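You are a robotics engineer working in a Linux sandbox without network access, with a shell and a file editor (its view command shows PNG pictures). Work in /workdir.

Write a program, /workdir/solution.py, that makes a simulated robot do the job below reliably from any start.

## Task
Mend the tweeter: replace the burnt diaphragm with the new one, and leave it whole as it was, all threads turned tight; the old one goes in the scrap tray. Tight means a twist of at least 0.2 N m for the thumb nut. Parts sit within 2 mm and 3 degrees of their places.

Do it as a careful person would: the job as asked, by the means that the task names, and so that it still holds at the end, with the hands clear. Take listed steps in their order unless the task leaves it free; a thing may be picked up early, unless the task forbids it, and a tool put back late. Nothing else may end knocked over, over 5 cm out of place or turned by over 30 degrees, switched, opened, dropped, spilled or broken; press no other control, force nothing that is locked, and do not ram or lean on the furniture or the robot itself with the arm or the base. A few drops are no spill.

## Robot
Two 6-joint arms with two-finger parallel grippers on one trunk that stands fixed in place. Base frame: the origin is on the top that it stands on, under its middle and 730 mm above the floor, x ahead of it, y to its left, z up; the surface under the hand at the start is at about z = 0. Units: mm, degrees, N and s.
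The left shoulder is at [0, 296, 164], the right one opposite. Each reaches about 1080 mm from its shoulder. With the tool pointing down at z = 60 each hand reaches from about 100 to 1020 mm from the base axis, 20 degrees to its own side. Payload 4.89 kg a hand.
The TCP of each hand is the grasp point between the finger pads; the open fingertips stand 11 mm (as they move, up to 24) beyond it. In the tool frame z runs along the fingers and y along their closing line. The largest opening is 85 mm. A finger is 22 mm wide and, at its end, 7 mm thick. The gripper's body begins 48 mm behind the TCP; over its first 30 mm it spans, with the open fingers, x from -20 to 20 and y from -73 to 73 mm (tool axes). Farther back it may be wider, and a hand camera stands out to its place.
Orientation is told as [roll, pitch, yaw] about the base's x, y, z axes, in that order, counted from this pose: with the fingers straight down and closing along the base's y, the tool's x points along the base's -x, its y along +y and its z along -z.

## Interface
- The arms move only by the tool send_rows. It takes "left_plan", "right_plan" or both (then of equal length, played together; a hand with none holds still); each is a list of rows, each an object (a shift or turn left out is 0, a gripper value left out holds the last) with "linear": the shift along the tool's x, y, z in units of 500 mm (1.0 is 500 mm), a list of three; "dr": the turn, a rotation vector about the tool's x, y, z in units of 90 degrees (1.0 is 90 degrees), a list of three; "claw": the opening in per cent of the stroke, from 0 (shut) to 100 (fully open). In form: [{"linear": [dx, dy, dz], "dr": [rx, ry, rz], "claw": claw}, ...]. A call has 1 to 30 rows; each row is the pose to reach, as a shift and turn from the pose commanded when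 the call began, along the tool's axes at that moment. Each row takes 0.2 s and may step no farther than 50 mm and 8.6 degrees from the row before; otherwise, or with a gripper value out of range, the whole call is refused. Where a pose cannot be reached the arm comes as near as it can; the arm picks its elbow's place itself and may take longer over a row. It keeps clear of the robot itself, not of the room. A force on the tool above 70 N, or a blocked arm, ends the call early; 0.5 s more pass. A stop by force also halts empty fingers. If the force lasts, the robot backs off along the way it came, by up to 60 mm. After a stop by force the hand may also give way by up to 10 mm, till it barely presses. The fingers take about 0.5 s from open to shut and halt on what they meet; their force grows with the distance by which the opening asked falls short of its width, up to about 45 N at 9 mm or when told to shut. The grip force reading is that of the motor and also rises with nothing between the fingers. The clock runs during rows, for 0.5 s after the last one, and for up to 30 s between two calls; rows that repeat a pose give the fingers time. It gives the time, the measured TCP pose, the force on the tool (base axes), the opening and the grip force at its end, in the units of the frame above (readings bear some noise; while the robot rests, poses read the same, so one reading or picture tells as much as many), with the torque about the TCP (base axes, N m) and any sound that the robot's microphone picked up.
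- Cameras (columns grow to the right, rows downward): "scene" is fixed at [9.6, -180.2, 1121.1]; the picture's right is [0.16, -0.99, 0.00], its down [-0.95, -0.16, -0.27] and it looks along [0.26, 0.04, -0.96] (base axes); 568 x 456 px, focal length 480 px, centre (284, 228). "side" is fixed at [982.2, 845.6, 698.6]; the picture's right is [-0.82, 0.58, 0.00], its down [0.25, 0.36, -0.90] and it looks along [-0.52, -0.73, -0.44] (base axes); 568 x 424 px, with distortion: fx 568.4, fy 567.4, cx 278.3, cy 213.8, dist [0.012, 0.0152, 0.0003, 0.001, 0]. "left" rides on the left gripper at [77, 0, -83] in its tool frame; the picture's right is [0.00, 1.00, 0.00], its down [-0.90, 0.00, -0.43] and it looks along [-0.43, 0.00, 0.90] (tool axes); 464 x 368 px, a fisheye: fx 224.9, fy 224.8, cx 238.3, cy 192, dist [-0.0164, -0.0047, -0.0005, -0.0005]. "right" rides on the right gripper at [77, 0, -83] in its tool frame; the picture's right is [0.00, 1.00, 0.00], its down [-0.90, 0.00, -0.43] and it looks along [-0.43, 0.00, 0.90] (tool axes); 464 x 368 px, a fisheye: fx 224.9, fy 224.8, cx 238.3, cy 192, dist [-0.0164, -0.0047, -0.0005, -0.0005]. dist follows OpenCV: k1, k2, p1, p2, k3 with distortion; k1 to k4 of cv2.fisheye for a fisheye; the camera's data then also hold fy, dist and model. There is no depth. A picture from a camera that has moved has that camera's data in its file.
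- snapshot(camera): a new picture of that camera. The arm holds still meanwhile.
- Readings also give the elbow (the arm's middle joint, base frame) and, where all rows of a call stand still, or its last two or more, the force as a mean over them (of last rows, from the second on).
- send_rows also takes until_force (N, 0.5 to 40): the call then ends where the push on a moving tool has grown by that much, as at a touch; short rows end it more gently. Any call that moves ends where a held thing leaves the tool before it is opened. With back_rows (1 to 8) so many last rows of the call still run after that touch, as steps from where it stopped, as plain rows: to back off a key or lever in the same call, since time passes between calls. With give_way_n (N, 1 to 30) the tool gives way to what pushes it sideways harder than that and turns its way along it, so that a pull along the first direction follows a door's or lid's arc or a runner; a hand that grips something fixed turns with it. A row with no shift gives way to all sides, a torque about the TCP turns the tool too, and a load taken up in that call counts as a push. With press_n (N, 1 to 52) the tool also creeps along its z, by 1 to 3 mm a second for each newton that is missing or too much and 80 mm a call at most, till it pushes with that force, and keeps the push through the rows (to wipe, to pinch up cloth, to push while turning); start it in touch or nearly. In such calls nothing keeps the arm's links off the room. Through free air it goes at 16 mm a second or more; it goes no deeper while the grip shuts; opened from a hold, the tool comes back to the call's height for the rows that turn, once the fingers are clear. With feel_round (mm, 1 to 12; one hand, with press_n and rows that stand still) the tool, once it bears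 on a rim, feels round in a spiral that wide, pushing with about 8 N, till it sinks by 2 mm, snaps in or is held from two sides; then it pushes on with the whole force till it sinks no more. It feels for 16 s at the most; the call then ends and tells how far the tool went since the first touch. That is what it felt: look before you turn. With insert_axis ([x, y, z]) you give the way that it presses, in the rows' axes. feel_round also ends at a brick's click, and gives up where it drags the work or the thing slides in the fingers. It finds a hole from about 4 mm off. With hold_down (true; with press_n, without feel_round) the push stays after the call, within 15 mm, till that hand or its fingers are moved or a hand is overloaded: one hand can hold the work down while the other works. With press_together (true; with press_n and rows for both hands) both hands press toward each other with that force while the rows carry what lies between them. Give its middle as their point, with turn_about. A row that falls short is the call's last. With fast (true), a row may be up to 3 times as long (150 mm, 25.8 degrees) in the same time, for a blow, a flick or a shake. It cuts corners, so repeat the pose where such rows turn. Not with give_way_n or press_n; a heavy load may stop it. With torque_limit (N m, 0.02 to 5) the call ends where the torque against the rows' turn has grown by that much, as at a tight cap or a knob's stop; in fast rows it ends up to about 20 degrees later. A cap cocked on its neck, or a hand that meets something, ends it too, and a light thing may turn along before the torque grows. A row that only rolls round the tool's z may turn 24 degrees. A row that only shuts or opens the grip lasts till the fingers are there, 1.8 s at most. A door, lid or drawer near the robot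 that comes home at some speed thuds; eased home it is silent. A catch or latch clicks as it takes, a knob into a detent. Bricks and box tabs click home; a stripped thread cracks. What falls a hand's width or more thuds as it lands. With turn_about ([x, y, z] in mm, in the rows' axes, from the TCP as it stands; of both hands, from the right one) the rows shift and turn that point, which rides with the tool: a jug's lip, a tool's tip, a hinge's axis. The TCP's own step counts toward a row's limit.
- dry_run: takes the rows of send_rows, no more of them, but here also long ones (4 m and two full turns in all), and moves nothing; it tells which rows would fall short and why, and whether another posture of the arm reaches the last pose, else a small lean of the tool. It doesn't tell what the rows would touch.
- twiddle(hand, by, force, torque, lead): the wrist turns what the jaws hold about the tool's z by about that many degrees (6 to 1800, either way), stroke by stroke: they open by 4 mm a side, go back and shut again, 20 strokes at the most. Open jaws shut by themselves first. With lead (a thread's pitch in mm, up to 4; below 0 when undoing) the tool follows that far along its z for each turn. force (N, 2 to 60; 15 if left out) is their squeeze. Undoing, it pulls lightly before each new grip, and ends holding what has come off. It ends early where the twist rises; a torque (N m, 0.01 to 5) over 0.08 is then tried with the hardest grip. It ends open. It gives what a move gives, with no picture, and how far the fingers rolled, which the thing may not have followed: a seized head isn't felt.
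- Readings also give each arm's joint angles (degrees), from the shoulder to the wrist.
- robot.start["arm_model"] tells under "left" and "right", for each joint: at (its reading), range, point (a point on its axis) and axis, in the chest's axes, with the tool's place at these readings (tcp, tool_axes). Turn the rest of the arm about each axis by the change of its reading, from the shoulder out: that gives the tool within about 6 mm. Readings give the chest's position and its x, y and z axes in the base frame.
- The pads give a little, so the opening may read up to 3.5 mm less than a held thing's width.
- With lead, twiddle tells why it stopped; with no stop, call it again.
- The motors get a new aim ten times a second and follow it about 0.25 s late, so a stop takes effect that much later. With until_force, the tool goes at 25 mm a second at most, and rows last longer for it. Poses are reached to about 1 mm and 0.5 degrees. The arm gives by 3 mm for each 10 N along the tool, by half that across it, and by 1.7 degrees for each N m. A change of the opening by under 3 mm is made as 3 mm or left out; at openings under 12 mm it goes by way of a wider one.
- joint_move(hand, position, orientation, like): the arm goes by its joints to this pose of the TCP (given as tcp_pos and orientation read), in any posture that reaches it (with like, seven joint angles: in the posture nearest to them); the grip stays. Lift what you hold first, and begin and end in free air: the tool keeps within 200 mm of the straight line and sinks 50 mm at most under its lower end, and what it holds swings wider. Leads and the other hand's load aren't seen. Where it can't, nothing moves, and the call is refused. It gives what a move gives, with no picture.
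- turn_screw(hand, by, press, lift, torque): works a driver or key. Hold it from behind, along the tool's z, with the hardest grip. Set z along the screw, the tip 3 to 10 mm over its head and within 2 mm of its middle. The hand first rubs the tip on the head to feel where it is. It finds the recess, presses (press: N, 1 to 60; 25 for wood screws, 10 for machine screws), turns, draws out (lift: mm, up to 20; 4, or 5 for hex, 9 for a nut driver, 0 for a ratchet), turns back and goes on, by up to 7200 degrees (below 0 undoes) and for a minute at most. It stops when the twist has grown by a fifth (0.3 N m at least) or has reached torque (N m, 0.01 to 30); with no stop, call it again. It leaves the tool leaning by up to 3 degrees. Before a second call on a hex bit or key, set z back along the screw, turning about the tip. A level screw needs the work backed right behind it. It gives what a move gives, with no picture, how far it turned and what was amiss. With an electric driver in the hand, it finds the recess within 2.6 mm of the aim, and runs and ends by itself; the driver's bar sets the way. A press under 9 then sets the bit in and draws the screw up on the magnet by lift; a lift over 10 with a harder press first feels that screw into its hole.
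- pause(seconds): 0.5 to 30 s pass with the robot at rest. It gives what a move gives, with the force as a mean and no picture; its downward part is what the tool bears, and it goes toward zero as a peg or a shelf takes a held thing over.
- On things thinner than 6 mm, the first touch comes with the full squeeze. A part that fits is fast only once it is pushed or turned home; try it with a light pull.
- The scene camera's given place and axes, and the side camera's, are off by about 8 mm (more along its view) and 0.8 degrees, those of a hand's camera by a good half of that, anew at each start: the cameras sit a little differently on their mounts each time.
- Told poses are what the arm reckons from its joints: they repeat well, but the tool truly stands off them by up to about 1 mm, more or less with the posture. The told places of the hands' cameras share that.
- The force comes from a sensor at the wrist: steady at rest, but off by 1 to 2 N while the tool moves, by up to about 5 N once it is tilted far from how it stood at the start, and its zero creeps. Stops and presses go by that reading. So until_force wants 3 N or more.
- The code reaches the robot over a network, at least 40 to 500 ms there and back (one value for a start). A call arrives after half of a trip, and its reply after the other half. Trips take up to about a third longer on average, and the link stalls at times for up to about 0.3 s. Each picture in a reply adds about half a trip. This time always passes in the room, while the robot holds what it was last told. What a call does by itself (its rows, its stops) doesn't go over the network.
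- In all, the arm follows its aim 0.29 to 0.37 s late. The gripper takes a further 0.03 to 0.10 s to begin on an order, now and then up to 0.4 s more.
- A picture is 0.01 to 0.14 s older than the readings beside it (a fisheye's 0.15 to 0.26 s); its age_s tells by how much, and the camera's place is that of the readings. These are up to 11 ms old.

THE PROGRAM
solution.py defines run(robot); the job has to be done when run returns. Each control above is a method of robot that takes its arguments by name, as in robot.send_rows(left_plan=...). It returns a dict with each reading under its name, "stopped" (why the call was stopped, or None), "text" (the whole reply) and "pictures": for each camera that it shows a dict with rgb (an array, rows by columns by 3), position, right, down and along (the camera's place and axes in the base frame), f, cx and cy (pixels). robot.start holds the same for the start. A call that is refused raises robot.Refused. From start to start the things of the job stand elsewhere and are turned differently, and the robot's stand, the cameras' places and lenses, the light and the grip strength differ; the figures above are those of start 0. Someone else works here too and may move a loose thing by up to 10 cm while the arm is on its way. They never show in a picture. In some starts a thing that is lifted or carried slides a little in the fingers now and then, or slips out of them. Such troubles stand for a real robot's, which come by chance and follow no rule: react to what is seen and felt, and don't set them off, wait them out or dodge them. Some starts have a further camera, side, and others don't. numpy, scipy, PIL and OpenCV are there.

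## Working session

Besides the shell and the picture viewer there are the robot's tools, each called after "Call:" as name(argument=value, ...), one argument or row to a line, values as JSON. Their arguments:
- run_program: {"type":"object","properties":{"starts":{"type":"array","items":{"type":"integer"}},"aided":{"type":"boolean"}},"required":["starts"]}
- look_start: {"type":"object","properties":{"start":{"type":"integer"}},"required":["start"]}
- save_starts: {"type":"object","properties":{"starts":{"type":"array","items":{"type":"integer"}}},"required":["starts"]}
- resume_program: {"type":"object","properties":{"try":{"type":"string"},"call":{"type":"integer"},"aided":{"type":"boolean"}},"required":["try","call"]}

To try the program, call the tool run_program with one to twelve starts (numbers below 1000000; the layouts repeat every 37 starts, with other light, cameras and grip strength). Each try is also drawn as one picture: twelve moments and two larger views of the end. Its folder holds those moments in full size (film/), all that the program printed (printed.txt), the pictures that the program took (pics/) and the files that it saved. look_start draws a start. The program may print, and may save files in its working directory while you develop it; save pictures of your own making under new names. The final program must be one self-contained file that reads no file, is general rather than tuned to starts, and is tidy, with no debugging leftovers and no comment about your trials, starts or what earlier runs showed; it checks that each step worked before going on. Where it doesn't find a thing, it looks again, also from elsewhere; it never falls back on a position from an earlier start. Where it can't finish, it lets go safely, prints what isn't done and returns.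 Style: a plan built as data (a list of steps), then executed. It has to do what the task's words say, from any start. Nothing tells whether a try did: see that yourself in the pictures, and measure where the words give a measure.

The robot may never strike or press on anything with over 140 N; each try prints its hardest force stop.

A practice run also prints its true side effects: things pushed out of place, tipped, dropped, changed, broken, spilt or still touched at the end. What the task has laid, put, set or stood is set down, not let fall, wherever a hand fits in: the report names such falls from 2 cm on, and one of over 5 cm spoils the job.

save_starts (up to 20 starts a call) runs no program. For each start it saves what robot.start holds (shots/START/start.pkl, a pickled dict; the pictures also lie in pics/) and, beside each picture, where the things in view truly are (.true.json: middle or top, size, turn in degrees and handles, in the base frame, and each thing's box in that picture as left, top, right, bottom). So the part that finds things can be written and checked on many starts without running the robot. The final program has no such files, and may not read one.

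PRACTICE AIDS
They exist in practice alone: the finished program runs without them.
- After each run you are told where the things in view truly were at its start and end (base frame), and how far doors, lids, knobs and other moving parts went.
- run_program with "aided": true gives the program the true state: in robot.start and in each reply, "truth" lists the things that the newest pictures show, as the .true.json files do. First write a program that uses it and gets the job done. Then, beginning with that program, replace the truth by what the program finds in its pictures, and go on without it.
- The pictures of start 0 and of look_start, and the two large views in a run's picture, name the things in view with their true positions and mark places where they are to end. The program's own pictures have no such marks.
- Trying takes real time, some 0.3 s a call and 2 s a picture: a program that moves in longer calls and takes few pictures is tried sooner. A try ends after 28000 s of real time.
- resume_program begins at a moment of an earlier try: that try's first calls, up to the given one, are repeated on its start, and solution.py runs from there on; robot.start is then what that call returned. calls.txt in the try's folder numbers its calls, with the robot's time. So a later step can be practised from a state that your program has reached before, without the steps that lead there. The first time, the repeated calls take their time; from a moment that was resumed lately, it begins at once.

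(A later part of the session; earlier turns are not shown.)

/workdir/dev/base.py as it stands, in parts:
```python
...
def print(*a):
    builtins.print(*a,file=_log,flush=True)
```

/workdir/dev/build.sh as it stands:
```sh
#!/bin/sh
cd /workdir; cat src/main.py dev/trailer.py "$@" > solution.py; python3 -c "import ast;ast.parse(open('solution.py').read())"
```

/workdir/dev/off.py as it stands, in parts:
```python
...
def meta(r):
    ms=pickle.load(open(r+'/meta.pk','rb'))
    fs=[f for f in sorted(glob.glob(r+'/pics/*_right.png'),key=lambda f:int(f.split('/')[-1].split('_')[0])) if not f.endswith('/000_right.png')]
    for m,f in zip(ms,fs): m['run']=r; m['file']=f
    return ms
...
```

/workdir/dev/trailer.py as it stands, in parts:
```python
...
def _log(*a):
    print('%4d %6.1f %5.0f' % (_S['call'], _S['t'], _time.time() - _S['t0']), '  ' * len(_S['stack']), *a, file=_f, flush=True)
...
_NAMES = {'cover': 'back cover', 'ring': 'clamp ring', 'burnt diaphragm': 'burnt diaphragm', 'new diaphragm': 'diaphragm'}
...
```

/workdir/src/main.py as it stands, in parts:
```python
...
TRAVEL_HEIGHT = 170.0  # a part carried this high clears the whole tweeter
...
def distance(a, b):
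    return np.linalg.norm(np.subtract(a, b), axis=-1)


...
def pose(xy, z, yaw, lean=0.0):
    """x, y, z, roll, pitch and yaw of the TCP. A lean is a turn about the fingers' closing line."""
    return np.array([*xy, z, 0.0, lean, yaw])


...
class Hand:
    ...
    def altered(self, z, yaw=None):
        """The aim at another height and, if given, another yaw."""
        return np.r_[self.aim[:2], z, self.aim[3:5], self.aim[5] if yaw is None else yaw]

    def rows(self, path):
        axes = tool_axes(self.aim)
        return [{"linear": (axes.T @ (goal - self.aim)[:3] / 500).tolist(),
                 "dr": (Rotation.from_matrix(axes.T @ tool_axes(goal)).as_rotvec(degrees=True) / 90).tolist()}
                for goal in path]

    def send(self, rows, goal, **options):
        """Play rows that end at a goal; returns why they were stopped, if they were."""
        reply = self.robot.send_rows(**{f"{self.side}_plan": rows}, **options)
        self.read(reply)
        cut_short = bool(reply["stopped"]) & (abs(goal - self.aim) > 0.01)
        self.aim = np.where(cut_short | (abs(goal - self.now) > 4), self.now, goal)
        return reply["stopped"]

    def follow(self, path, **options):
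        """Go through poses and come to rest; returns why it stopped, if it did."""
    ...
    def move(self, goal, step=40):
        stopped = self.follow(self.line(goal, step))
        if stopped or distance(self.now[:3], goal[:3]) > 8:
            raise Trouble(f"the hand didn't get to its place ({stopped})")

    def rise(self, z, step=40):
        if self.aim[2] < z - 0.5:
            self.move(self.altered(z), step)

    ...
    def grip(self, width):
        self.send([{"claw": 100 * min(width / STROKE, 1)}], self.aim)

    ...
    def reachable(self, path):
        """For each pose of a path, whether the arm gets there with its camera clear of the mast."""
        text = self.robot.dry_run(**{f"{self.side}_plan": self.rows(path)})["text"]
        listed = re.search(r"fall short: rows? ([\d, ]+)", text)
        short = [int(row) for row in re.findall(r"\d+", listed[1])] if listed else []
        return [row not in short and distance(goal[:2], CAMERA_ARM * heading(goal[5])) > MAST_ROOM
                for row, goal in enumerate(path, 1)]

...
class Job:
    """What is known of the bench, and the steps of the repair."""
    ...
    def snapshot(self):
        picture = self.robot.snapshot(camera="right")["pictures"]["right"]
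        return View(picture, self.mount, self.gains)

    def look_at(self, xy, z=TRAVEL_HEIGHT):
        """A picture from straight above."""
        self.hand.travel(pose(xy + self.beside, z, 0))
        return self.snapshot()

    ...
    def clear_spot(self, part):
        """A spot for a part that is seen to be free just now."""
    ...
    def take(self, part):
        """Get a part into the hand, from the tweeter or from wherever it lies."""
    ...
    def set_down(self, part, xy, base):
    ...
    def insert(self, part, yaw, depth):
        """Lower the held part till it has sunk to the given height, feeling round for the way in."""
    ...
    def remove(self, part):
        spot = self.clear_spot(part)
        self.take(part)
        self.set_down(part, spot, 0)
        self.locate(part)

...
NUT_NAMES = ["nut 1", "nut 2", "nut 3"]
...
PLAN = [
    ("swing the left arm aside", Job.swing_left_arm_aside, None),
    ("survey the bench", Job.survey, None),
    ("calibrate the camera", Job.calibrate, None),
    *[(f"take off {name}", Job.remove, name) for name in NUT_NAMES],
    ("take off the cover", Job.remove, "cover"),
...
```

```bash
cd /workdir && python3 - <<'E'
import sys; sys.path.insert(0,'dev')
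from off import *
ms=meta('runs/019_start1000')
for t in ms[1]['truth']: print(t)
E
ls runs/019_start1000; head -30 runs/019_start1000/calls.txt | cut -c1-200
```

```text
{'name': 'tweeter magnet', 'centre': [211.0, -103.0, 45.0], 'size': [127.0, 127.0, 89.0], 'yaw': -72.0, 'tilt': 0, 'foot_top_z': [0.0, 89.0]}
{'name': 'diaphragm', 'centre': [401.0, 182.0, 15.0], 'size': [58.0, 58.0, 23.0], 'yaw': -90.0, 'tilt': 0, 'foot_top_z': [4.0, 27.0]}
{'name': 'back cover', 'centre': [211.0, -103.0, 73.0], 'size': [120.0, 120.0, 49.0], 'yaw': -72.0, 'tilt': 0, 'foot_top_z': [48.0, 97.0]}
{'name': 'thumb nut', 'centre': [254.0, -89.0, 96.0], 'size': [26.0, 26.0, 34.0], 'yaw': -72.0, 'tilt': 0, 'foot_top_z': [79.0, 113.0]}
{'name': 'thumb nut', 'centre': [176.0, -72.0, 96.0], 'size': [26.0, 26.0, 34.0], 'yaw': -72.0, 'tilt': 0, 'foot_top_z': [79.0, 113.0]}
{'name': 'thumb nut', 'centre': [201.0, -148.0, 96.0], 'size': [26.0, 26.0, 34.0], 'yaw': -72.0, 'tilt': 0, 'foot_top_z': [79.0, 113.0]}
{'name': 'scrap', 'top': [245.0, 187.0, 4.0], 'size': [124.0, 124.0], 'yaw': -95.0}
{'name': 'duster', 'centre': [411.0, -269.0, 17.0], 'corners': [[501.0, -216.0, 1.0], [415.0, -176.0, 12.0], [310.0, -325.0, 10.0], [393.0, -364.0, 2.0]], 'top_z': 51.0, 'own_corners': [[501.0, -216.0, 1.0], [453.0, -267.0, 1.0], [425.0, -354.0, 2.0], [424.0, -280.0, 47.0]], 'lies_open': 0.3}
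{'name': 'tweeter leaflet', 'centre': [594.0, 30.0, 133.0], 'size': [420.0, 193.0, 265.0], 'yaw': -90.0, 'tilt': 0, 'foot_top_z': [0.0, 265.0]}
{'name': 'scrap tray', 'centre': [245.0, 187.0, 12.0], 'size': [130.0, 130.0, 24.0], 'yaw': -95.0, 'tilt': 0, 'foot_top_z': [0.0, 24.0]}
{'name': 'white spares tray', 'centre': [401.0, 182.0, 8.0], 'size': [130.0, 130.0, 16.0], 'yaw': -90.0, 'tilt': 0, 'foot_top_z': [0.0, 16.0]}
calls.txt
film
film.png
log.txt
meta.pk
pics
printed.txt
solution.py
1 6.0 s send_rows
2 8.7 s send_rows
3 10.2 s send_rows
4 13.8 s send_rows
5 14.0 s snapshot
6 15.8 s send_rows
7 16.0 s snapshot
8 18.5 s send_rows
9 18.8 s snapshot
10 21.7 s send_rows
11 21.9 s snapshot
12 23.3 s send_rows
13 23.5 s snapshot
14 23.9 s dry_run
15 25.6 s send_rows
16 25.8 s snapshot
17 26.1 s dry_run
18 27.8 s send_rows
19 28.1 s snapshot
20 28.4 s dry_run
21 30.3 s send_rows
22 30.7 s snapshot
23 31.0 s dry_run
24 32.5 s send_rows
25 32.8 s snapshot
26 33.1 s dry_run
27 35.0 s send_rows
28 35.2 s snapshot
29 35.6 s dry_run
30 38.7 s send_rows
```

```bash
cd /workdir && cp src/main.py dev/main_v2.py && cat > dev/x_drop.py <<'E'

# ---- experiment: where do dropped parts end?
_rng = np.random.default_rng(int(abs(_time.time() * 1000)) % 2**31)
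def _top(job): return max([89] + [p.seat + p.tall for p in job.parts.values() if p.fitted])
def _name(part): return _NAMES.get(part.name, 'thumb nut')
def _x_lift(self, part): part.fitted, part.base = False, 0.0
Job.lift = _x_lift
def _x_drop(job, part, goal, base, lo=0.03):
    hand = job.hand; hold = job.underside[2]; z = _top(job) + 8 + hold
    way = [hand.aim, hand.altered(z), pose(goal, z, 0), pose(goal, base + hold + 3, 0)]
    path = []
    for a, b in zip(way, way[1:]):
        n = int(np.ceil(max(np.linalg.norm((b - a)[:3]) / 15, abs(b - a)[5] / 8, 1))); path += list(np.linspace(a, b, n + 1)[1:])
    if part in job.nuts:
        hand.move(hand.altered(hand.aim[2] + 6), 3)
        hand.move(hand.altered(z), 15); hand.move(hand.altered(z, 0)); way[0] = way[1] = hand.aim.copy(); path = []
        for a, b in zip(way[1:], way[2:]):
            n = int(np.ceil(max(np.linalg.norm((b - a)[:3]) / 15, 1))); path += list(np.linspace(a, b, n + 1)[1:])
    k = int(_rng.integers(1, int(len(path) * 0.75)))
    if k > 8: hand.follow(path[:k - 8]); path = path[k - 8:]; k = 8
    path = path[:k + 3]; rows = hand.rows(path); rows[k]['claw'] = 100 * (part.width + 5) / 85
    hand.send(rows, path[-1]); at = path[k].copy(); at[2] -= hold
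    job.held = None; hand.rise(TRAVEL_HEIGHT, 10); hand.grip(85)
    _S['stack'].append('dropped ' + part.name)
    job.look_at(at[:2], 330)
    ts = [t for t in _meta[-1]['truth'] if t['name'] == _name(part)]
    if part in job.nuts:
        for n in job.nuts:
            if n is not part and len(ts) > 1: ts.remove(min(ts, key=lambda t: distance(t['centre'][:2], n.xy)))
    t = ts[0] if ts else None
    _log('DROPPED', part.name, 'from', np.round(at[:3]), 'r', round(distance(at[:2], job.tweeter.xy)), 'to', t and (t['centre'], 'r', round(distance(t['centre'][:2], job.tweeter.xy)), 'moved', round(distance(t['centre'][:2], at[:2])), 'tilt', t['tilt']))
    if t:
        xy = part.xy = np.array(t['centre'][:2]); _meta[-1]['target'] = t
        for off in ((0, 0), (0, 80), (60, 0), (0, -80), (-77, 0)):
            g = pose(xy + off + job.beside, 170, 0)
            if hand.reachable([g])[0]: hand.move(g); job.snapshot(); _meta[-1]['target'] = t
        _pk.dump(_meta, open('meta.pk', 'wb'))
    _S['stack'].pop()
    return t
def x_remove(job, part):
    spot = job.clear_spot(part); job.take(part); t = _x_drop(job, part, spot, 0)
    if part not in job.nuts and (t is None or distance(part.xy, job.tweeter.xy) < 63 + part.radius): raise SystemExit
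def x_scrap(job, part):
    job.take(part); t = _x_drop(job, part, job.tray.xy, 4)
    if t is None or distance(part.xy, job.tweeter.xy) < 63 + part.radius: raise SystemExit
def x_new(job, part):
    job.take(part); _x_drop(job, part, job.tweeter.xy, 51)
_mode = _rng.random()
def _maybe(p):
    def x_maybe(job, part): (x_remove if _rng.random() < p else _plain)(job, part)
    return x_maybe
def _plain(job, part):
    spot = job.clear_spot(part); job.take(part); job.hand.rise(job.hand.z + 18, 4); job.hand.rise(170, 25); job.set_down(part, spot, 0)
PLAN[3:] = [*[('', x_remove, n) for n in NUT_NAMES], ('', _maybe(0.6), 'cover'), ('', _maybe(0.7), 'ring'), ('', x_scrap, 'burnt diaphragm'), ('', x_new, 'new diaphragm')]
_run2 = run
def run(robot):
    try: _run2(robot)
    except SystemExit: _log('END early')
E
dev/build.sh dev/x_drop.py
```

```text
(no output)
```

Call:
run_program(
  starts=[1001,1002,1004,1005,1007,1009,1010,1012,1013,1014,1015,1017],
  aided=true,
)

```text
start 1001: the program ran to its end; ended at 247 s after 160 calls; force stops 0; side effects: none; picture: runs/020_start1001/film.png
truly, at the start (base frame, mm): tweeter magnet middle [208.0, -34.0, 45.0], turned -20.0 degrees; diaphragm middle [416.0, 185.0, 15.0], turned -89.0 degrees; back cover middle [208.0, -34.0, 73.0], turned -20.0 degrees; thumb nut middle [224.0, 9.0, 96.0], turned -20.0 degrees; thumb nut middle [163.0, -42.0, 96.0], turned -20.0 degrees; thumb nut middle [238.0, -70.0, 96.0], turned -20.0 degrees; scrap top [237.0, 197.0, 4.0], turned -72.0 degrees; tweeter leaflet middle [594.0, 30.0, 133.0], turned -90.0 degrees; duster middle [411.0, -269.0, 17.0], its own corners [[501.0, -216.0, 1.0], [453.0, -267.0, 1.0], [425.0, -354.0, 2.0], [424.0, -280.0, 47.0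]], 30% lying open; white spares tray middle [416.0, 185.0, 8.0], turned -89.0 degrees
truly, at the end (base frame, mm): tweeter magnet middle [210.0, -35.0, 45.0], turned -19.0 degrees; diaphragm middle [416.0, 185.0, 15.0], turned -89.0 degrees; back cover middle [210.0, -35.0, 73.0], turned -19.0 degrees; thumb nut middle [184.0, -39.0, 114.0], turned -127.0 degrees; thumb nut middle [165.0, -43.0, 96.0], turned -19.0 degrees; thumb nut middle [240.0, -70.0, 96.0], turned -19.0 degrees; scrap top [237.0, 197.0, 4.0], turned -72.0 degrees; string wax stick middle [-35.0, 110.0, 28.0], turned 163.0 degrees; scrap tray middle [237.0, 197.0, 12.0], turned -72.0 degrees; duster middle [411.0, -269.0, 17.0], its own corners [[501.0, -216.0, 1.0], [453.0, -267.0, 1.0], [425.0, -354.0, 2.0], [424.0, -280.0, 47.0]], 30% lying open; white spares tray middle [416.0, 185.0, 8.0], turned -89.0 degrees; hex key middle [65.0, 290.0, 3.0], turned -86.0 degrees; tweeter leaflet middle [594.0, 30.0, 133.0], turned -90.0 degrees
Stopped: the hand didn't get to its place (None).
Not done: ; ; ; ; ; .

start 1002: the program ran to its end; ended at 481 s after 291 calls; force stops 0; side effects: none; picture: runs/020_start1002/film.png
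truly, at the start (base frame, mm): tweeter magnet middle [235.0, -109.0, 45.0], turned -79.0 degrees; diaphragm middle [400.0, 164.0, 15.0], turned -82.0 degrees; back cover middle [235.0, -109.0, 73.0], turned -79.0 degrees; thumb nut middle [280.0, -101.0, 96.0], turned -79.0 degrees; thumb nut middle [204.0, -75.0, 96.0], turned -79.0 degrees; thumb nut middle [220.0, -153.0, 96.0], turned -79.0 degrees; scrap top [209.0, 152.0, 4.0], turned -92.0 degrees; tweeter leaflet middle [587.0, 45.0, 133.0], turned -90.0 degrees; white spares tray middle [400.0, 164.0, 8.0], turned -82.0 degrees; duster middle [411.0, -269.0, 17.0], its own corners [[500.0, -216.0, 1.0], [453.0, -267.0, 1.0], [425.0, -354.0, 2.0], [423.0, -280.0, 47.0]], 30% lying open; scrap tray middle [209.0, 152.0, 12.0], turned -92.0 degrees
truly, at the end (base frame, mm): tweeter magnet middle [235.0, -109.0, 45.0], turned -79.0 degrees; diaphragm middle [400.0, 164.0, 15.0], turned -82.0 degrees; clamp ring middle [155.0, -140.0, 29.0], turned -64.0 degrees; back cover middle [298.0, -115.0, 63.0], turned -73.0 degrees; thumb nut middle [311.0, 14.0, 17.0], turned -81.0 degrees; thumb nut middle [369.0, -113.0, 17.0], turned 57.0 degrees; thumb nut middle [224.0, -182.0, 17.0], turned 74.0 degrees; burnt diaphragm middle [234.0, -110.0, 59.0], turned -79.0 degrees; scrap top [209.0, 152.0, 4.0], turned -92.0 degrees; duster middle [411.0, -269.0, 17.0], its own corners [[500.0, -216.0, 1.0], [453.0, -267.0, 1.0], [425.0, -354.0, 2.0], [423.0, -280.0, 47.0]], 30% lying open; scrap tray middle [209.0, 152.0, 12.0], turned -92.0 degrees; tweeter leaflet middle [587.0, 45.0, 133.0], turned -90.0 degrees; white spares tray middle [400.0, 164.0, 8.0], turned -82.0 degrees; red band t-shirt middle [268.0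, -488.0, 27.0], its own corners (two of the hem, then the upper outer ends) [[188.0, -450.0, 2.0], [296.0, -590.0, 2.0], [317.0, -529.0, 25.0], [260.0, -394.0, 1.0]], the middle of its top edge [347.0, -509.0, 2.0], 21% lying open; string wax stick middle [-35.0, 110.0, 28.0], turned 163.0 degrees

start 1004: the program ran to its end; ended at 530 s after 281 calls; force stops 0; side effects: none; picture: runs/020_start1004/film.png
truly, at the start (base frame, mm): tweeter magnet middle [188.0, -170.0, 45.0], turned -35.0 degrees; diaphragm middle [401.0, 215.0, 15.0], turned -93.0 degrees; back cover middle [188.0, -170.0, 73.0], turned -35.0 degrees; thumb nut middle [215.0, -132.0, 96.0], turned -35.0 degrees; thumb nut middle [143.0, -166.0, 96.0], turned -35.0 degrees; thumb nut middle [208.0, -211.0, 96.0], turned -35.0 degrees; scrap top [227.0, 163.0, 4.0], turned -108.0 degrees; tweeter leaflet middle [594.0, 30.0, 133.0], turned -90.0 degrees; duster middle [411.0, -269.0, 17.0], its own corners [[501.0, -216.0, 1.0], [453.0, -267.0, 1.0], [425.0, -354.0, 2.0], [424.0, -280.0, 47.0]], 30% lying open; red band t-shirt middle [268.0, -487.0, 27.0], its own corners (two of the hem, then the upper outer ends) [[188.0, -450.0, 2.0], [296.0, -590.0, 2.0], [317.0, -529.0, 25.0], [260.0, -394.0, 1.0]], the middle of its top edge [347.0, -508.0, 2.0], 21% lying open; scrap tray middle [227.0, 163.0, 12.0], turned -108.0 degrees; white spares tray middle [401.0, 215.0, 8.0], turned -93.0 degrees
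truly, at the end (base frame, mm): tweeter magnet middle [189.0, -171.0, 45.0], turned -34.0 degrees; diaphragm middle [401.0, 215.0, 15.0], turned -93.0 degrees; back cover middle [188.0, -171.0, 73.0], turned -35.0 degrees; thumb nut middle [213.0, -58.0, 17.0], turned -38.0 degrees; thumb nut middle [241.0, -91.0, 11.0], turned -30.0 degrees; thumb nut middle [283.0, -16.0, 17.0], turned -62.0 degrees; scrap top [227.0, 163.0, 4.0], turned -108.0 degrees; duster middle [411.0, -269.0, 17.0], its own corners [[501.0, -216.0, 1.0], [453.0, -267.0, 1.0], [425.0, -354.0, 2.0], [424.0, -280.0, 47.0]], 30% lying open; red band t-shirt middle [268.0, -487.0, 27.0], its own corners (two of the hem, then the upper outer ends) [[188.0, -450.0, 2.0], [296.0, -590.0, 2.0], [317.0, -529.0, 25.0], [260.0, -394.0, 1.0]], the middle of its top edge [347.0, -508.0, 2.0], 21% lying open; scrap tray middle [227.0, 163.0, 12.0], turned -108.0 degrees; string wax stick middle [-35.0, 110.0, 28.0], turned 163.0 degrees

start 1005: the program ran to its end; ended at 420 s after 297 calls; force stops 0; side effects: none; picture: runs/020_start1005/film.png
truly, at the start (base frame, mm): tweeter magnet middle [341.0, -16.0, 45.0], turned -69.0 degrees; diaphragm middle [405.0, 159.0, 15.0], turned -95.0 degrees; back cover middle [341.0, -16.0, 73.0], turned -69.0 degrees; thumb nut middle [384.0, 1.0, 96.0], turned -69.0 degrees; thumb nut middle [305.0, 13.0, 96.0], turned -69.0 degrees; thumb nut middle [334.0, -61.0, 96.0], turned -69.0 degrees; scrap top [187.0, 174.0, 4.0], turned -114.0 degrees; white spares tray middle [405.0, 159.0, 8.0], turned -95.0 degrees; tweeter leaflet middle [594.0, 24.0, 133.0], turned -89.0 degrees; duster middle [411.0, -269.0, 17.0], its own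 corners [[500.0, -216.0, 1.0], [453.0, -267.0, 1.0], [425.0, -354.0, 2.0], [423.0, -280.0, 47.0]], 30% lying open; scrap tray middle [187.0, 174.0, 12.0], turned -114.0 degrees
truly, at the end (base frame, mm): tweeter magnet middle [342.0, -16.0, 45.0], turned -69.0 degrees; diaphragm middle [405.0, 159.0, 15.0], turned -95.0 degrees; clamp ring middle [342.0, -17.0, 67.0], turned -69.0 degrees; back cover middle [220.0, -121.0, 25.0], turned -90.0 degrees; thumb nut middle [364.0, -159.0, 17.0], turned -55.0 degrees; thumb nut middle [234.0, -36.0, 17.0], turned -167.0 degrees; thumb nut middle [300.0, -156.0, 17.0], turned -51.0 degrees; burnt diaphragm middle [342.0, -17.0, 59.0], turned -69.0 degrees; scrap top [187.0, 174.0, 4.0], turned -114.0 degrees; white spares tray middle [405.0, 159.0, 8.0], turned -95.0 degrees; tweeter leaflet middle [594.0, 24.0, 133.0], turned -89.0 degrees; scrap tray middle [187.0, 174.0, 12.0], turned -114.0 degrees; duster middle [411.0, -269.0, 17.0], its own corners [[500.0, -216.0, 1.0], [453.0, -267.0, 1.0], [425.0, -354.0, 2.0], [423.0, -280.0, 47.0]], 30% lying open; string wax stick middle [-35.0, 110.0, 28.0], turned 163.0 degrees; hex key middle [65.0, 290.0, 3.0], turned -86.0 degrees

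start 1007: the program ran to its end; ended at 428 s after 274 calls; force stops 0; side effects: none; picture: runs/020_start1007/film.png
truly, at the start (base frame, mm): tweeter magnet middle [352.0, -57.0, 45.0], turned -88.0 degrees; diaphragm middle [394.0, 167.0, 15.0], turned -91.0 degrees; back cover middle [352.0, -57.0, 73.0], turned -88.0 degrees; thumb nut middle [398.0, -55.0, 96.0], turned -88.0 degrees; thumb nut middle [327.0, -19.0, 96.0], turned -88.0 degrees; thumb nut middle [331.0, -98.0, 96.0], turned -88.0 degrees; scrap top [205.0, 154.0, 4.0], turned -101.0 degrees; tweeter leaflet middle [587.0, 11.0, 133.0], turned -91.0 degrees; duster middle [411.0, -269.0, 17.0], its own corners [[500.0, -216.0, 1.0], [453.0, -267.0, 1.0], [425.0, -354.0, 2.0], [423.0, -280.0, 47.0]], 30% lying open; white spares tray middle [394.0, 167.0, 8.0], turned -91.0 degrees; red band t-shirt middle [268.0, -488.0, 27.0], its own corners (two of the hem, then the upper outer ends) [[188.0, -450.0, 2.0], [296.0, -590.0, 2.0], [317.0, -529.0, 25.0], [260.0, -394.0, 1.0]], the middle of its top edge [347.0, -509.0, 2.0], 21% lying open
truly, at the end (base frame, mm): tweeter magnet middle [352.0, -58.0, 45.0], turned -88.0 degrees; diaphragm middle [394.0, 167.0, 15.0], turned -91.0 degrees; back cover middle [352.0, -57.0, 73.0], turned -88.0 degrees; thumb nut middle [384.0, -88.0, 92.0], turned 1.0 degrees; thumb nut middle [257.0, -74.0, 17.0], turned 165.0 degrees; thumb nut middle [321.0, -130.0, 17.0], turned 13.0 degrees; scrap top [205.0, 154.0, 4.0], turned -101.0 degrees; tweeter leaflet middle [587.0, 11.0, 133.0], turned -91.0 degrees; duster middle [411.0, -269.0, 17.0], its own corners [[500.0, -216.0, 1.0], [453.0, -267.0, 1.0], [425.0, -354.0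, 2.0], [423.0, -280.0, 47.0]], 30% lying open; white spares tray middle [394.0, 167.0, 8.0], turned -91.0 degrees; scrap tray middle [205.0, 154.0, 12.0], turned -101.0 degrees; string wax stick middle [-35.0, 110.0, 28.0], turned 163.0 degrees

start 1009: the program ran to its end; ended at 405 s after 281 calls; force stops 0; side effects: none; picture: runs/020_start1009/film.png
truly, at the start (base frame, mm): tweeter magnet middle [209.0, -23.0, 45.0], turned -130.0 degrees; diaphragm middle [407.0, 152.0, 15.0], turned -97.0 degrees; back cover middle [209.0, -23.0, 73.0], turned -130.0 degrees; thumb nut middle [245.0, -53.0, 96.0], turned -130.0 degrees; thumb nut middle [218.0, 22.0, 96.0], turned -130.0 degrees; thumb nut middle [166.0, -39.0, 96.0], turned -130.0 degrees; scrap top [220.0, 203.0, 4.0], turned -92.0 degrees; tweeter leaflet middle [594.0, 30.0, 133.0], turned -90.0 degrees; white spares tray middle [407.0, 152.0, 8.0], turned -97.0 degrees; duster middle [411.0, -269.0, 17.0], its own corners [[500.0, -216.0, 1.0], [453.0, -267.0, 1.0], [425.0, -354.0, 2.0], [423.0, -280.0, 47.0]], 30% lying open
truly, at the end (base frame, mm): tweeter magnet middle [209.0, -24.0, 45.0], turned -130.0 degrees; diaphragm middle [407.0, 152.0, 15.0], turned -97.0 degrees; back cover middle [209.0, -24.0, 73.0], turned -131.0 degrees; thumb nut middle [149.0, -112.0, 17.0], turned 152.0 degrees; thumb nut middle [236.0, -106.0, 17.0], turned 37.0 degrees; thumb nut middle [272.0, -155.0, 11.0], turned -168.0 degrees; scrap top [220.0, 203.0, 4.0], turned -92.0 degrees; scrap tray middle [220.0, 203.0, 12.0], turned -92.0 degrees; string wax stick middle [-35.0, 110.0, 28.0], turned 163.0 degrees; white spares tray middle [407.0, 152.0, 8.0], turned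 -97.0 degrees; duster middle [411.0, -269.0, 17.0], its own corners [[500.0, -216.0, 1.0], [453.0, -267.0, 1.0], [425.0, -354.0, 2.0], [423.0, -280.0, 47.0]], 30% lying open; hex key middle [65.0, 290.0, 3.0], turned -86.0 degrees; tweeter leaflet middle [594.0, 30.0, 133.0], turned -90.0 degrees

start 1010: the program ran to its end; ended at 506 s after 311 calls; force stops 0; side effects: none; picture: runs/020_start1010/film.png
truly, at the start (base frame, mm): tweeter magnet middle [158.0, -136.0, 45.0], turned -54.0 degrees; diaphragm middle [411.0, 186.0, 15.0], turned -88.0 degrees; back cover middle [158.0, -136.0, 73.0], turned -54.0 degrees; thumb nut middle [195.0, -109.0, 96.0], turned -54.0 degrees; thumb nut middle [116.0, -117.0, 96.0], turned -54.0 degrees; thumb nut middle [163.0, -182.0, 96.0], turned -54.0 degrees; scrap top [216.0, 179.0, 4.0], turned -59.0 degrees; red band t-shirt middle [268.0, -488.0, 27.0], its own corners (two of the hem, then the upper outer ends) [[188.0, -450.0, 2.0], [296.0, -590.0, 2.0], [317.0, -529.0, 25.0], [260.0, -394.0, 1.0]], the middle of its top edge [347.0, -509.0, 2.0], 21% lying open; tweeter leaflet middle [594.0, 30.0, 133.0], turned -90.0 degrees; duster middle [411.0, -269.0, 17.0], its own corners [[500.0, -216.0, 1.0], [453.0, -267.0, 1.0], [425.0, -354.0, 2.0], [423.0, -280.0, 47.0]], 30% lying open; white spares tray middle [411.0, 186.0, 8.0], turned -88.0 degrees; scrap tray middle [216.0, 179.0, 12.0], turned -59.0 degrees
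truly, at the end (base frame, mm): tweeter magnet middle [157.0, -136.0, 45.0], turned -53.0 degrees; diaphragm middle [411.0, 186.0, 15.0], turned -88.0 degrees; clamp ring middle [206.0, -95.0, 52.0], turned -84.0 degrees; back cover middle [303.0, -112.0, 25.0], turned -39.0 degrees; thumb nut middle [204.0, 1.0, 17.0], turned -151.0 degrees; thumb nut middle [242.0, -24.0, 13.0], turned -150.0 degrees; thumb nut middle [268.0, -232.0, 17.0], turned -51.0 degrees; burnt diaphragm middle [157.0, -136.0, 59.0], turned -53.0 degrees; scrap top [216.0, 179.0, 4.0], turned -59.0 degrees; duster middle [411.0, -269.0, 17.0], its own corners [[500.0, -216.0, 1.0], [453.0, -267.0, 1.0], [425.0, -354.0, 2.0], [423.0, -280.0, 47.0]], 30% lying open; scrap tray middle [216.0, 179.0, 12.0], turned -59.0 degrees; string wax stick middle [-35.0, 110.0, 28.0], turned 163.0 degrees; white spares tray middle [411.0, 186.0, 8.0], turned -88.0 degrees; tweeter leaflet middle [594.0, 30.0, 133.0], turned -90.0 degrees; red band t-shirt middle [268.0, -488.0, 27.0], its own corners (two of the hem, then the upper outer ends) [[188.0, -450.0, 2.0], [296.0, -590.0, 2.0], [317.0, -529.0, 25.0], [260.0, -394.0, 1.0]], the middle of its top edge [347.0, -509.0, 2.0], 21% lying open; hex key middle [65.0, 290.0, 3.0], turned -86.0 degrees

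start 1012: the program ran to its end; ended at 419 s after 278 calls; force stops 0; side effects: none; picture: runs/020_start1012/film.png
truly, at the start (base frame, mm): tweeter magnet middle [311.0, -16.0, 45.0], turned -142.0 degrees; diaphragm middle [397.0, 216.0, 15.0], turned -80.0 degrees; back cover middle [311.0, -16.0, 73.0], turned -142.0 degrees; thumb nut middle [339.0, -53.0, 96.0], turned -142.0 degrees; thumb nut middle [328.0, 26.0, 96.0], turned -142.0 degrees; thumb nut middle [265.0, -23.0, 96.0], turned -142.0 degrees; scrap top [222.0, 172.0, 4.0], turned -107.0 degrees; duster middle [411.0, -269.0, 17.0], its own corners [[500.0, -216.0, 1.0], [453.0, -267.0, 1.0], [425.0, -354.0, 2.0], [423.0, -280.0, 47.0]], 30% lying open; tweeter leaflet middle [590.0, 26.0, 133.0], turned -91.0 degrees; white spares tray middle [397.0, 216.0, 8.0], turned -80.0 degrees; scrap tray middle [222.0, 172.0, 12.0], turned -107.0 degrees
truly, at the end (base frame, mm): tweeter magnet middle [311.0, -17.0, 45.0], turned -142.0 degrees; diaphragm middle [397.0, 216.0, 15.0], turned -80.0 degrees; back cover middle [310.0, -17.0, 88.0], turned -139.0 degrees; thumb nut middle [452.0, 76.0, 13.0], turned 155.0 degrees; thumb nut middle [307.0, -135.0, 17.0], turned 112.0 degrees; thumb nut middle [233.0, -66.0, 17.0], turned 115.0 degrees; scrap top [222.0, 172.0, 4.0], turned -107.0 degrees; scrap tray middle [222.0, 172.0, 12.0], turned -107.0 degrees; white spares tray middle [397.0, 216.0, 8.0], turned -80.0 degrees; tweeter leaflet middle [611.0, 16.0, 133.0], turned -92.0 degrees; duster middle [411.0, -269.0, 17.0], its own corners [[500.0, -216.0, 1.0], [453.0, -267.0, 1.0], [425.0, -354.0, 2.0], [423.0, -280.0, 47.0]], 30% lying open; string wax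 stick middle [-35.0, 110.0, 28.0], turned 163.0 degrees; hex key middle [65.0, 290.0, 3.0], turned -86.0 degrees

start 1013: the program ran to its end; ended at 569 s after 379 calls; force stops 0; side effects: none; picture: runs/020_start1013/film.png
truly, at the start (base frame, mm): tweeter magnet middle [226.0, -81.0, 45.0], turned -131.0 degrees; diaphragm middle [409.0, 202.0, 15.0], turned -92.0 degrees; back cover middle [226.0, -81.0, 73.0], turned -131.0 degrees; thumb nut middle [260.0, -112.0, 96.0], turned -131.0 degrees; thumb nut middle [235.0, -36.0, 96.0], turned -131.0 degrees; thumb nut middle [182.0, -96.0, 96.0], turned -131.0 degrees; scrap top [176.0, 197.0, 4.0], turned -82.0 degrees; tweeter leaflet middle [594.0, 30.0, 133.0], turned -90.0 degrees; duster middle [411.0, -269.0, 17.0], its own corners [[501.0, -216.0, 1.0], [453.0, -267.0, 1.0], [425.0, -354.0, 2.0], [424.0, -280.0, 47.0]], 30% lying open; white spares tray middle [409.0, 202.0, 8.0], turned -92.0 degrees; red band t-shirt middle [268.0, -487.0, 27.0], its own corners (two of the hem, then the upper outer ends) [[188.0, -450.0, 2.0], [296.0, -590.0, 2.0], [317.0, -529.0, 25.0], [260.0, -394.0, 1.0]], the middle of its top edge [347.0, -508.0, 2.0], 21% lying open
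truly, at the end (base frame, mm): tweeter magnet middle [225.0, -82.0, 45.0], turned -131.0 degrees; diaphragm middle [409.0, 202.0, 15.0], turned -92.0 degrees; clamp ring middle [268.0, -154.0, 26.0], turned -139.0 degrees; back cover middle [197.0, 59.0, 25.0], turned -147.0 degrees; thumb nut middle [289.0, 48.0, 17.0], turned -121.0 degrees; thumb nut middle [279.0, -273.0, 17.0], turned -166.0 degrees; thumb nut middle [173.0, 76.0, 48.0], turned 124.0 degrees; burnt diaphragm middle [225.0, -81.0, 59.0], turned -131.0 degrees; scrap top [176.0, 197.0, 4.0], turned -82.0 degrees; duster middle [411.0, -269.0, 17.0], its own corners [[501.0, -216.0, 1.0], [453.0, -267.0, 1.0], [425.0, -354.0, 2.0], [424.0, -280.0, 47.0]], 30% lying open; red band t-shirt middle [268.0, -487.0, 27.0], its own corners (two of the hem, then the upper outer ends) [[188.0, -450.0, 2.0], [296.0, -590.0, 2.0], [317.0, -529.0, 25.0], [260.0, -394.0, 1.0]], the middle of its top edge [347.0, -508.0, 2.0], 21% lying open; tweeter leaflet middle [594.0, 30.0, 133.0], turned -90.0 degrees; scrap tray middle [176.0, 197.0, 12.0], turned -82.0 degrees; white spares tray middle [409.0, 202.0, 8.0], turned -92.0 degrees; string wax stick middle [-35.0, 110.0, 28.0], turned 163.0 degrees

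start 1014: the program ran to its end; ended at 506 s after 308 calls; force stops 0; side effects: none; picture: runs/020_start1014/film.png
truly, at the start (base frame, mm): tweeter magnet middle [333.0, -46.0, 45.0], turned -86.0 degrees; diaphragm middle [390.0, 164.0, 15.0], turned -91.0 degrees; back cover middle [333.0, -46.0, 73.0], turned -86.0 degrees; thumb nut middle [378.0, -42.0, 96.0], turned -86.0 degrees; thumb nut middle [307.0, -7.0, 96.0], turned -86.0 degrees; thumb nut middle [312.0, -87.0, 96.0], turned -86.0 degrees; scrap top [218.0, 225.0, 4.0], turned -125.0 degrees; tweeter leaflet middle [589.0, 32.0, 133.0], turned -88.0 degrees; duster middle [411.0, -269.0, 17.0], its own corners [[500.0, -216.0, 1.0], [453.0, -267.0, 1.0], [425.0, -354.0, 2.0], [423.0, -280.0, 47.0]], 30% lying open; white spares tray middle [390.0, 164.0, 8.0], turned -91.0 degrees
truly, at the end (base frame, mm): tweeter magnet middle [332.0, -46.0, 45.0], turned -86.0 degrees; diaphragm middle [390.0, 164.0, 15.0], turned -91.0 degrees; clamp ring middle [301.0, -98.0, 52.0], turned -97.0 degrees; back cover middle [347.0, -268.0, 27.0], turned 114.0 degrees; thumb nut middle [395.0, -236.0, 14.0], turned -151.0 degrees; thumb nut middle [265.0, 78.0, 17.0], turned -157.0 degrees; thumb nut middle [224.0, -87.0, 13.0], turned -95.0 degrees; burnt diaphragm middle [333.0, -45.0, 59.0], turned -86.0 degrees; scrap top [218.0, 225.0, 4.0], turned -125.0 degrees; duster middle [419.0, -283.0, 13.0], its own corners [[507.0, -216.0, 3.0], [456.0, -276.0, 1.0], [413.0, -388.0, 1.0], [429.0, -310.0, 52.0]], 31% lying open; tweeter leaflet middle [589.0, 32.0, 133.0], turned -88.0 degrees; white spares tray middle [390.0, 164.0, 8.0], turned -91.0 degrees; scrap tray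 middle [218.0, 225.0, 12.0], turned -125.0 degrees; string wax stick middle [-35.0, 110.0, 28.0], turned 163.0 degrees; red band t-shirt middle [268.0, -488.0, 27.0], its own corners (two of the hem, then the upper outer ends) [[188.0, -450.0, 2.0], [296.0, -590.0, 2.0], [317.0, -529.0, 25.0], [260.0, -394.0, 1.0]], the middle of its top edge [347.0, -509.0, 2.0], 21% lying open

start 1015: the program ran to its end; ended at 489 s after 302 calls; force stops 0; side effects: none; picture: runs/020_start1015/film.png
truly, at the start (base frame, mm): tweeter magnet middle [160.0, -12.0, 45.0], turned -91.0 degrees; diaphragm middle [401.0, 152.0, 15.0], turned -96.0 degrees; back cover middle [160.0, -12.0, 73.0], turned -91.0 degrees; thumb nut middle [206.0, -13.0, 96.0], turned -91.0 degrees; thumb nut middle [138.0, 28.0, 96.0], turned -91.0 degrees; thumb nut middle [136.0, -51.0, 96.0], turned -91.0 degrees; scrap top [209.0, 209.0, 4.0], turned -79.0 degrees; tweeter leaflet middle [593.0, 34.0, 133.0], turned -91.0 degrees; duster middle [411.0, -269.0, 17.0], its own corners [[501.0, -216.0, 1.0], [453.0, -267.0, 1.0], [425.0, -354.0, 2.0], [424.0, -280.0, 47.0]], 30% lying open; white spares tray middle [401.0, 152.0, 8.0], turned -96.0 degrees
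truly, at the end (base frame, mm): tweeter magnet middle [159.0, -12.0, 45.0], turned -92.0 degrees; diaphragm middle [401.0, 152.0, 15.0], turned -96.0 degrees; back cover middle [159.0, -12.0, 73.0], turned -92.0 degrees; thumb nut middle [205.0, -13.0, 96.0], turned -92.0 degrees; thumb nut middle [151.0, 2.0, 114.0], turned -144.0 degrees; thumb nut middle [188.0, -105.0, 17.0], turned -3.0 degrees; scrap top [209.0, 209.0, 4.0], turned -79.0 degrees; white spares tray middle [401.0, 152.0, 8.0], turned -96.0 degrees; scrap tray middle [209.0, 209.0, 12.0], turned -79.0 degrees; tweeter leaflet middle [593.0, 34.0, 133.0], turned -91.0 degrees; hex key middle [65.0, 290.0, 3.0], turned -86.0 degrees
Stopped: the cover can't be found.
Not done: ; ; ; ; .

start 1017: the program ran to its end; ended at 481 s after 276 calls; force stops 0; side effects: none; picture: runs/020_start1017/film.png
truly, at the start (base frame, mm): tweeter magnet middle [305.0, -84.0, 45.0], turned -150.0 degrees; diaphragm middle [404.0, 167.0, 15.0], turned -94.0 degrees; back cover middle [305.0, -84.0, 73.0], turned -150.0 degrees; thumb nut middle [328.0, -123.0, 96.0], turned -150.0 degrees; thumb nut middle [328.0, -44.0, 96.0], turned -150.0 degrees; thumb nut middle [259.0, -84.0, 96.0], turned -150.0 degrees; scrap top [188.0, 161.0, 4.0], turned -99.0 degrees; tweeter leaflet middle [592.0, 28.0, 133.0], turned -89.0 degrees; white spares tray middle [404.0, 167.0, 8.0], turned -94.0 degrees; duster middle [411.0, -269.0, 17.0], its own corners [[500.0, -216.0, 1.0], [453.0, -267.0, 1.0], [425.0, -354.0, 2.0], [423.0, -280.0, 47.0]], 30% lying open
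truly, at the end (base frame, mm): tweeter magnet middle [304.0, -83.0, 45.0], turned -150.0 degrees; diaphragm middle [404.0, 167.0, 15.0], turned -94.0 degrees; clamp ring middle [304.0, -83.0, 67.0], turned -150.0 degrees; back cover middle [281.0, -126.0, 61.0], turned -176.0 degrees; thumb nut middle [337.0, -1.0, 17.0], turned -53.0 degrees; thumb nut middle [131.0, -167.0, 11.0], turned -146.0 degrees; thumb nut middle [201.0, -248.0, 13.0], turned 164.0 degrees; scrap top [188.0, 161.0, 4.0], turned -99.0 degrees; duster middle [411.0, -269.0, 17.0], its own corners [[500.0, -216.0, 1.0], [453.0, -267.0, 1.0], [425.0, -354.0, 2.0], [423.0, -280.0, 47.0]], 30% lying open; tweeter leaflet middle [592.0, 28.0, 133.0], turned -89.0 degrees; scrap tray middle [188.0, 161.0, 12.0], turned -99.0 degrees; white spares tray middle [404.0, 167.0, 8.0], turned -94.0 degrees; red band t-shirt middle [268.0, -488.0, 27.0], its own corners (two of the hem, then the upper outer ends) [[188.0, -450.0, 2.0], [296.0, -590.0, 2.0], [317.0, -529.0, 25.0], [260.0, -394.0, 1.0]], the middle of its top edge [347.0, -509.0, 2.0], 21% lying open; string wax stick middle [-35.0, 110.0, 28.0], turned 163.0 degrees
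```

```bash
cd /workdir; grep -h "DROPPED.* from\|FAILED" runs/020_*/log.txt -H | sed 's/runs.020_start//; s/.log.txt:[ 0-9.]*DROPPED//; s/ np.float64//g' | cut -c1-150
```

```text
1001 nut 1 from [183. -51. 121.] r 31 to ([192.0, -37.0, 114.0], 'r', 18, 'moved', 16, 'tilt', 0)
1001/log.txt: 122  186.3   454  FAILED the fingers don't have the nut 2
1001/log.txt: 134  206.1   494  FAILED the hand didn't get to its place (None)
1001/log.txt: 136  209.6   502  FAILED the hand didn't get to its place (None)
1001/log.txt: 146  224.8   528  FAILED the hand didn't get to its place (None)
1001/log.txt: 148  228.2   536  FAILED the hand didn't get to its place (None)
1001/log.txt: 158  243.5   560  FAILED the hand didn't get to its place (None)
1001/log.txt: 160  247.0   568  FAILED the hand didn't get to its place (None)
1002 nut 1 from [312.  12.  62.] r 144 to ([311.0, 14.0, 17.0], 'r', 145, 'moved', 2, 'tilt', 0)
1002 nut 2 from [ 273. -169.  121.] r 71 to ([264.0, -156.0, 96.0], 'r', 55, 'moved', 16, 'tilt', 0)
1002 nut 3 from [ 241. -169.  105.] r 60 to ([228.0, -159.0, 97.0], 'r', 50, 'moved', 17, 'tilt', 0)
1002/log.txt: 256  439.8  1038  FAILED a finger met something at the cover
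1002 cover from [334. -60.  97.] r 111 to ([298.0, -115.0, 63.0], 'r', 63, 'moved', 66, 'tilt', 57)
1004 nut 1 from [212. -43. 121.] r 129 to ([213.0, -58.0, 17.0], 'r', 114, 'moved', 15, 'tilt', 0)
1004 nut 2 from [261. -62. 121.] r 130 to ([241.0, -91.0, 11.0], 'r', 94, 'moved', 36, 'tilt', 73)
1004 nut 3 from [296. -72. 105.] r 145 to ([283.0, -16.0, 17.0], 'r', 180, 'moved', 57, 'tilt', 180)
1004 cover from [ 189. -171.   73.] r 0 to ([188.0, -171.0, 73.0], 'r', 1, 'moved', 1, 'tilt', 0)
1005 nut 1 from [ 364. -156.  106.] r 143 to ([364.0, -159.0, 17.0], 'r', 146, 'moved', 3, 'tilt', 0)
1005 nut 2 from [227. -40. 121.] r 118 to ([234.0, -36.0, 17.0], 'r', 110, 'moved', 9, 'tilt', 0)
1005 nut 3 from [ 300. -152.   90.] r 143 to ([300.0, -156.0, 17.0], 'r', 147, 'moved', 4, 'tilt', 0)
1005 ring from [342. -15.  97.] r 0 to ([342.0, -17.0, 67.0], 'r', 2, 'moved', 2, 'tilt', 0)
1007 nut 1 from [376. -94. 121.] r 43 to ([384.0, -89.0, 92.0], 'r', 45, 'moved', 9, 'tilt', 90)
1007 nut 2 from [ 291. -123.  121.] r 91 to ([257.0, -74.0, 17.0], 'r', 97, 'moved', 60, 'tilt', 180)
1007 nut 3 from [ 322. -154.  105.] r 101 to ([321.0, -130.0, 17.0], 'r', 79, 'moved', 24, 'tilt', 180)
1007 cover from [339. -51.  97.] r 14 to ([352.0, -57.0, 73.0], 'r', 0, 'moved', 15, 'tilt', 0)
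1009 nut 1 from [ 308. -128.  121.] r 143 to ([236.0, -106.0, 17.0], 'r', 87, 'moved', 75, 'tilt', 180)
1009 nut 2 from [247. -93. 121.] r 79 to ([272.0, -155.0, 11.0], 'r', 145, 'moved', 67, 'tilt', 73)
1009 nut 3 from [ 139. -118.  105.] r 117 to ([149.0, -112.0, 17.0], 'r', 107, 'moved', 11, 'tilt', 0)
1009 cover from [222. -32.  97.] r 14 to ([209.0, -24.0, 73.0], 'r', 1, 'moved', 15, 'tilt', 0)
1010 nut 1 from [204.   0.  62.] r 144 to ([204.0, 1.0, 17.0], 'r', 145, 'moved', 1, 'tilt', 0)
1010 nut 2 from [260. -32. 121.] r 146 to ([249.0, -37.0, 17.0], 'r', 135, 'moved', 12, 'tilt', 0)
1010 nut 3 from [ 268. -232.   90.] r 147 to ([268.0, -232.0, 17.0], 'r', 147, 'moved', 0, 'tilt', 0)
1010 cover from [306. -88.  97.] r 157 to ([303.0, -112.0, 25.0], 'r', 148, 'moved', 24, 'tilt', 0)
1010 ring from [ 182. -100.   97.] r 44 to ([206.0, -95.0, 52.0], 'r', 64, 'moved', 24, 'tilt', 21)
1012 nut 1 from [ 306. -146.  121.] r 129 to ([307.0, -135.0, 17.0], 'r', 119, 'moved', 11, 'tilt', 0)
1012 nut 2 from [224. -76. 121.] r 105 to ([233.0, -66.0, 17.0], 'r', 92, 'moved', 13, 'tilt', 0)
1012 nut 3 from [372.  28. 105.] r 76 to ([452.0, 76.0, 13.0], 'r', 169, 'moved', 93, 'tilt', 90)
1012 cover from [ 248. -112.   97.] r 114 to ([310.0, -17.0, 88.0], 'r', 1, 'moved', 114, 'tilt', 0)
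1013/log.txt: 119  182.1   474  FAILED nut 1 doesn't come off
1013 nut 1 from [ 280. -198.  121.] r 130 to ([279.0, -273.0, 17.0], 'r', 199, 'moved', 75, 'tilt', 180)
1013 nut 2 from [206. -59. 121.] r 29 to ([198.0, -72.0, 97.0], 'r', 29, 'moved', 15, 'tilt', 0)
1013 nut 3 from [288.  48.  76.] r 144 to ([289.0, 48.0, 17.0], 'r', 144, 'moved', 1, 'tilt', 0)
1013 ring from [ 278. -167.   97.] r 101 to ([268.0, -154.0, 26.0], 'r', 85, 'moved', 16, 'tilt', 49)
1014 nut 1 from [347. -73. 121.] r 31 to ([359.0, -60.0, 96.0], 'r', 30, 'moved', 18, 'tilt', 0)
1014 nut 2 from [264.  80. 106.] r 143 to ([265.0, 78.0, 17.0], 'r', 141, 'moved', 2, 'tilt', 0)
1014 nut 3 from [285. -90. 105.] r 66 to ([224.0, -87.0, 13.0], 'r', 117, 'moved', 61, 'tilt', 90)
1014 cover from [ 325. -103.   97.] r 57 to ([347.0, -268.0, 27.0], 'r', 222, 'moved', 167, 'tilt', 174)
1014 ring from [312. -83.  97.] r 43 to ([301.0, -98.0, 52.0], 'r', 61, 'moved', 18, 'tilt', 29)
1015 nut 1 from [158. -10. 121.] r 2 to ([151.0, 2.0, 114.0], 'r', 16, 'moved', 14, 'tilt', 0)
1015 nut 2 from [ 194. -110.  121.] r 105 to ([188.0, -105.0, 17.0], 'r', 98, 'moved', 8, 'tilt', 0)
1015/log.txt: 244  400.3   942  FAILED the cover can't be found
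1015/log.txt: 263  429.1   995  FAILED the cover can't be found
1015/log.txt: 282  457.9  1044  FAILED the cover can't be found
1015/log.txt: 301  486.6  1091  FAILED the cover can't be found
1017 nut 1 from [ 223. -142.  121.] r 101 to ([233.0, -134.0, 17.0], 'r', 88, 'moved', 13, 'tilt', 0)
1017 nut 2 from [281. -45. 121.] r 45 to ([270.0, -64.0, 97.0], 'r', 40, 'moved', 22, 'tilt', 0)
1017 nut 3 from [337.  11. 105.] r 100 to ([337.0, -1.0, 17.0], 'r', 89, 'moved', 12, 'tilt', 0)
1017 cover from [ 296. -126.   97.] r 43 to ([281.0, -126.0, 61.0], 'r', 49, 'moved', 15, 'tilt', 49)
```

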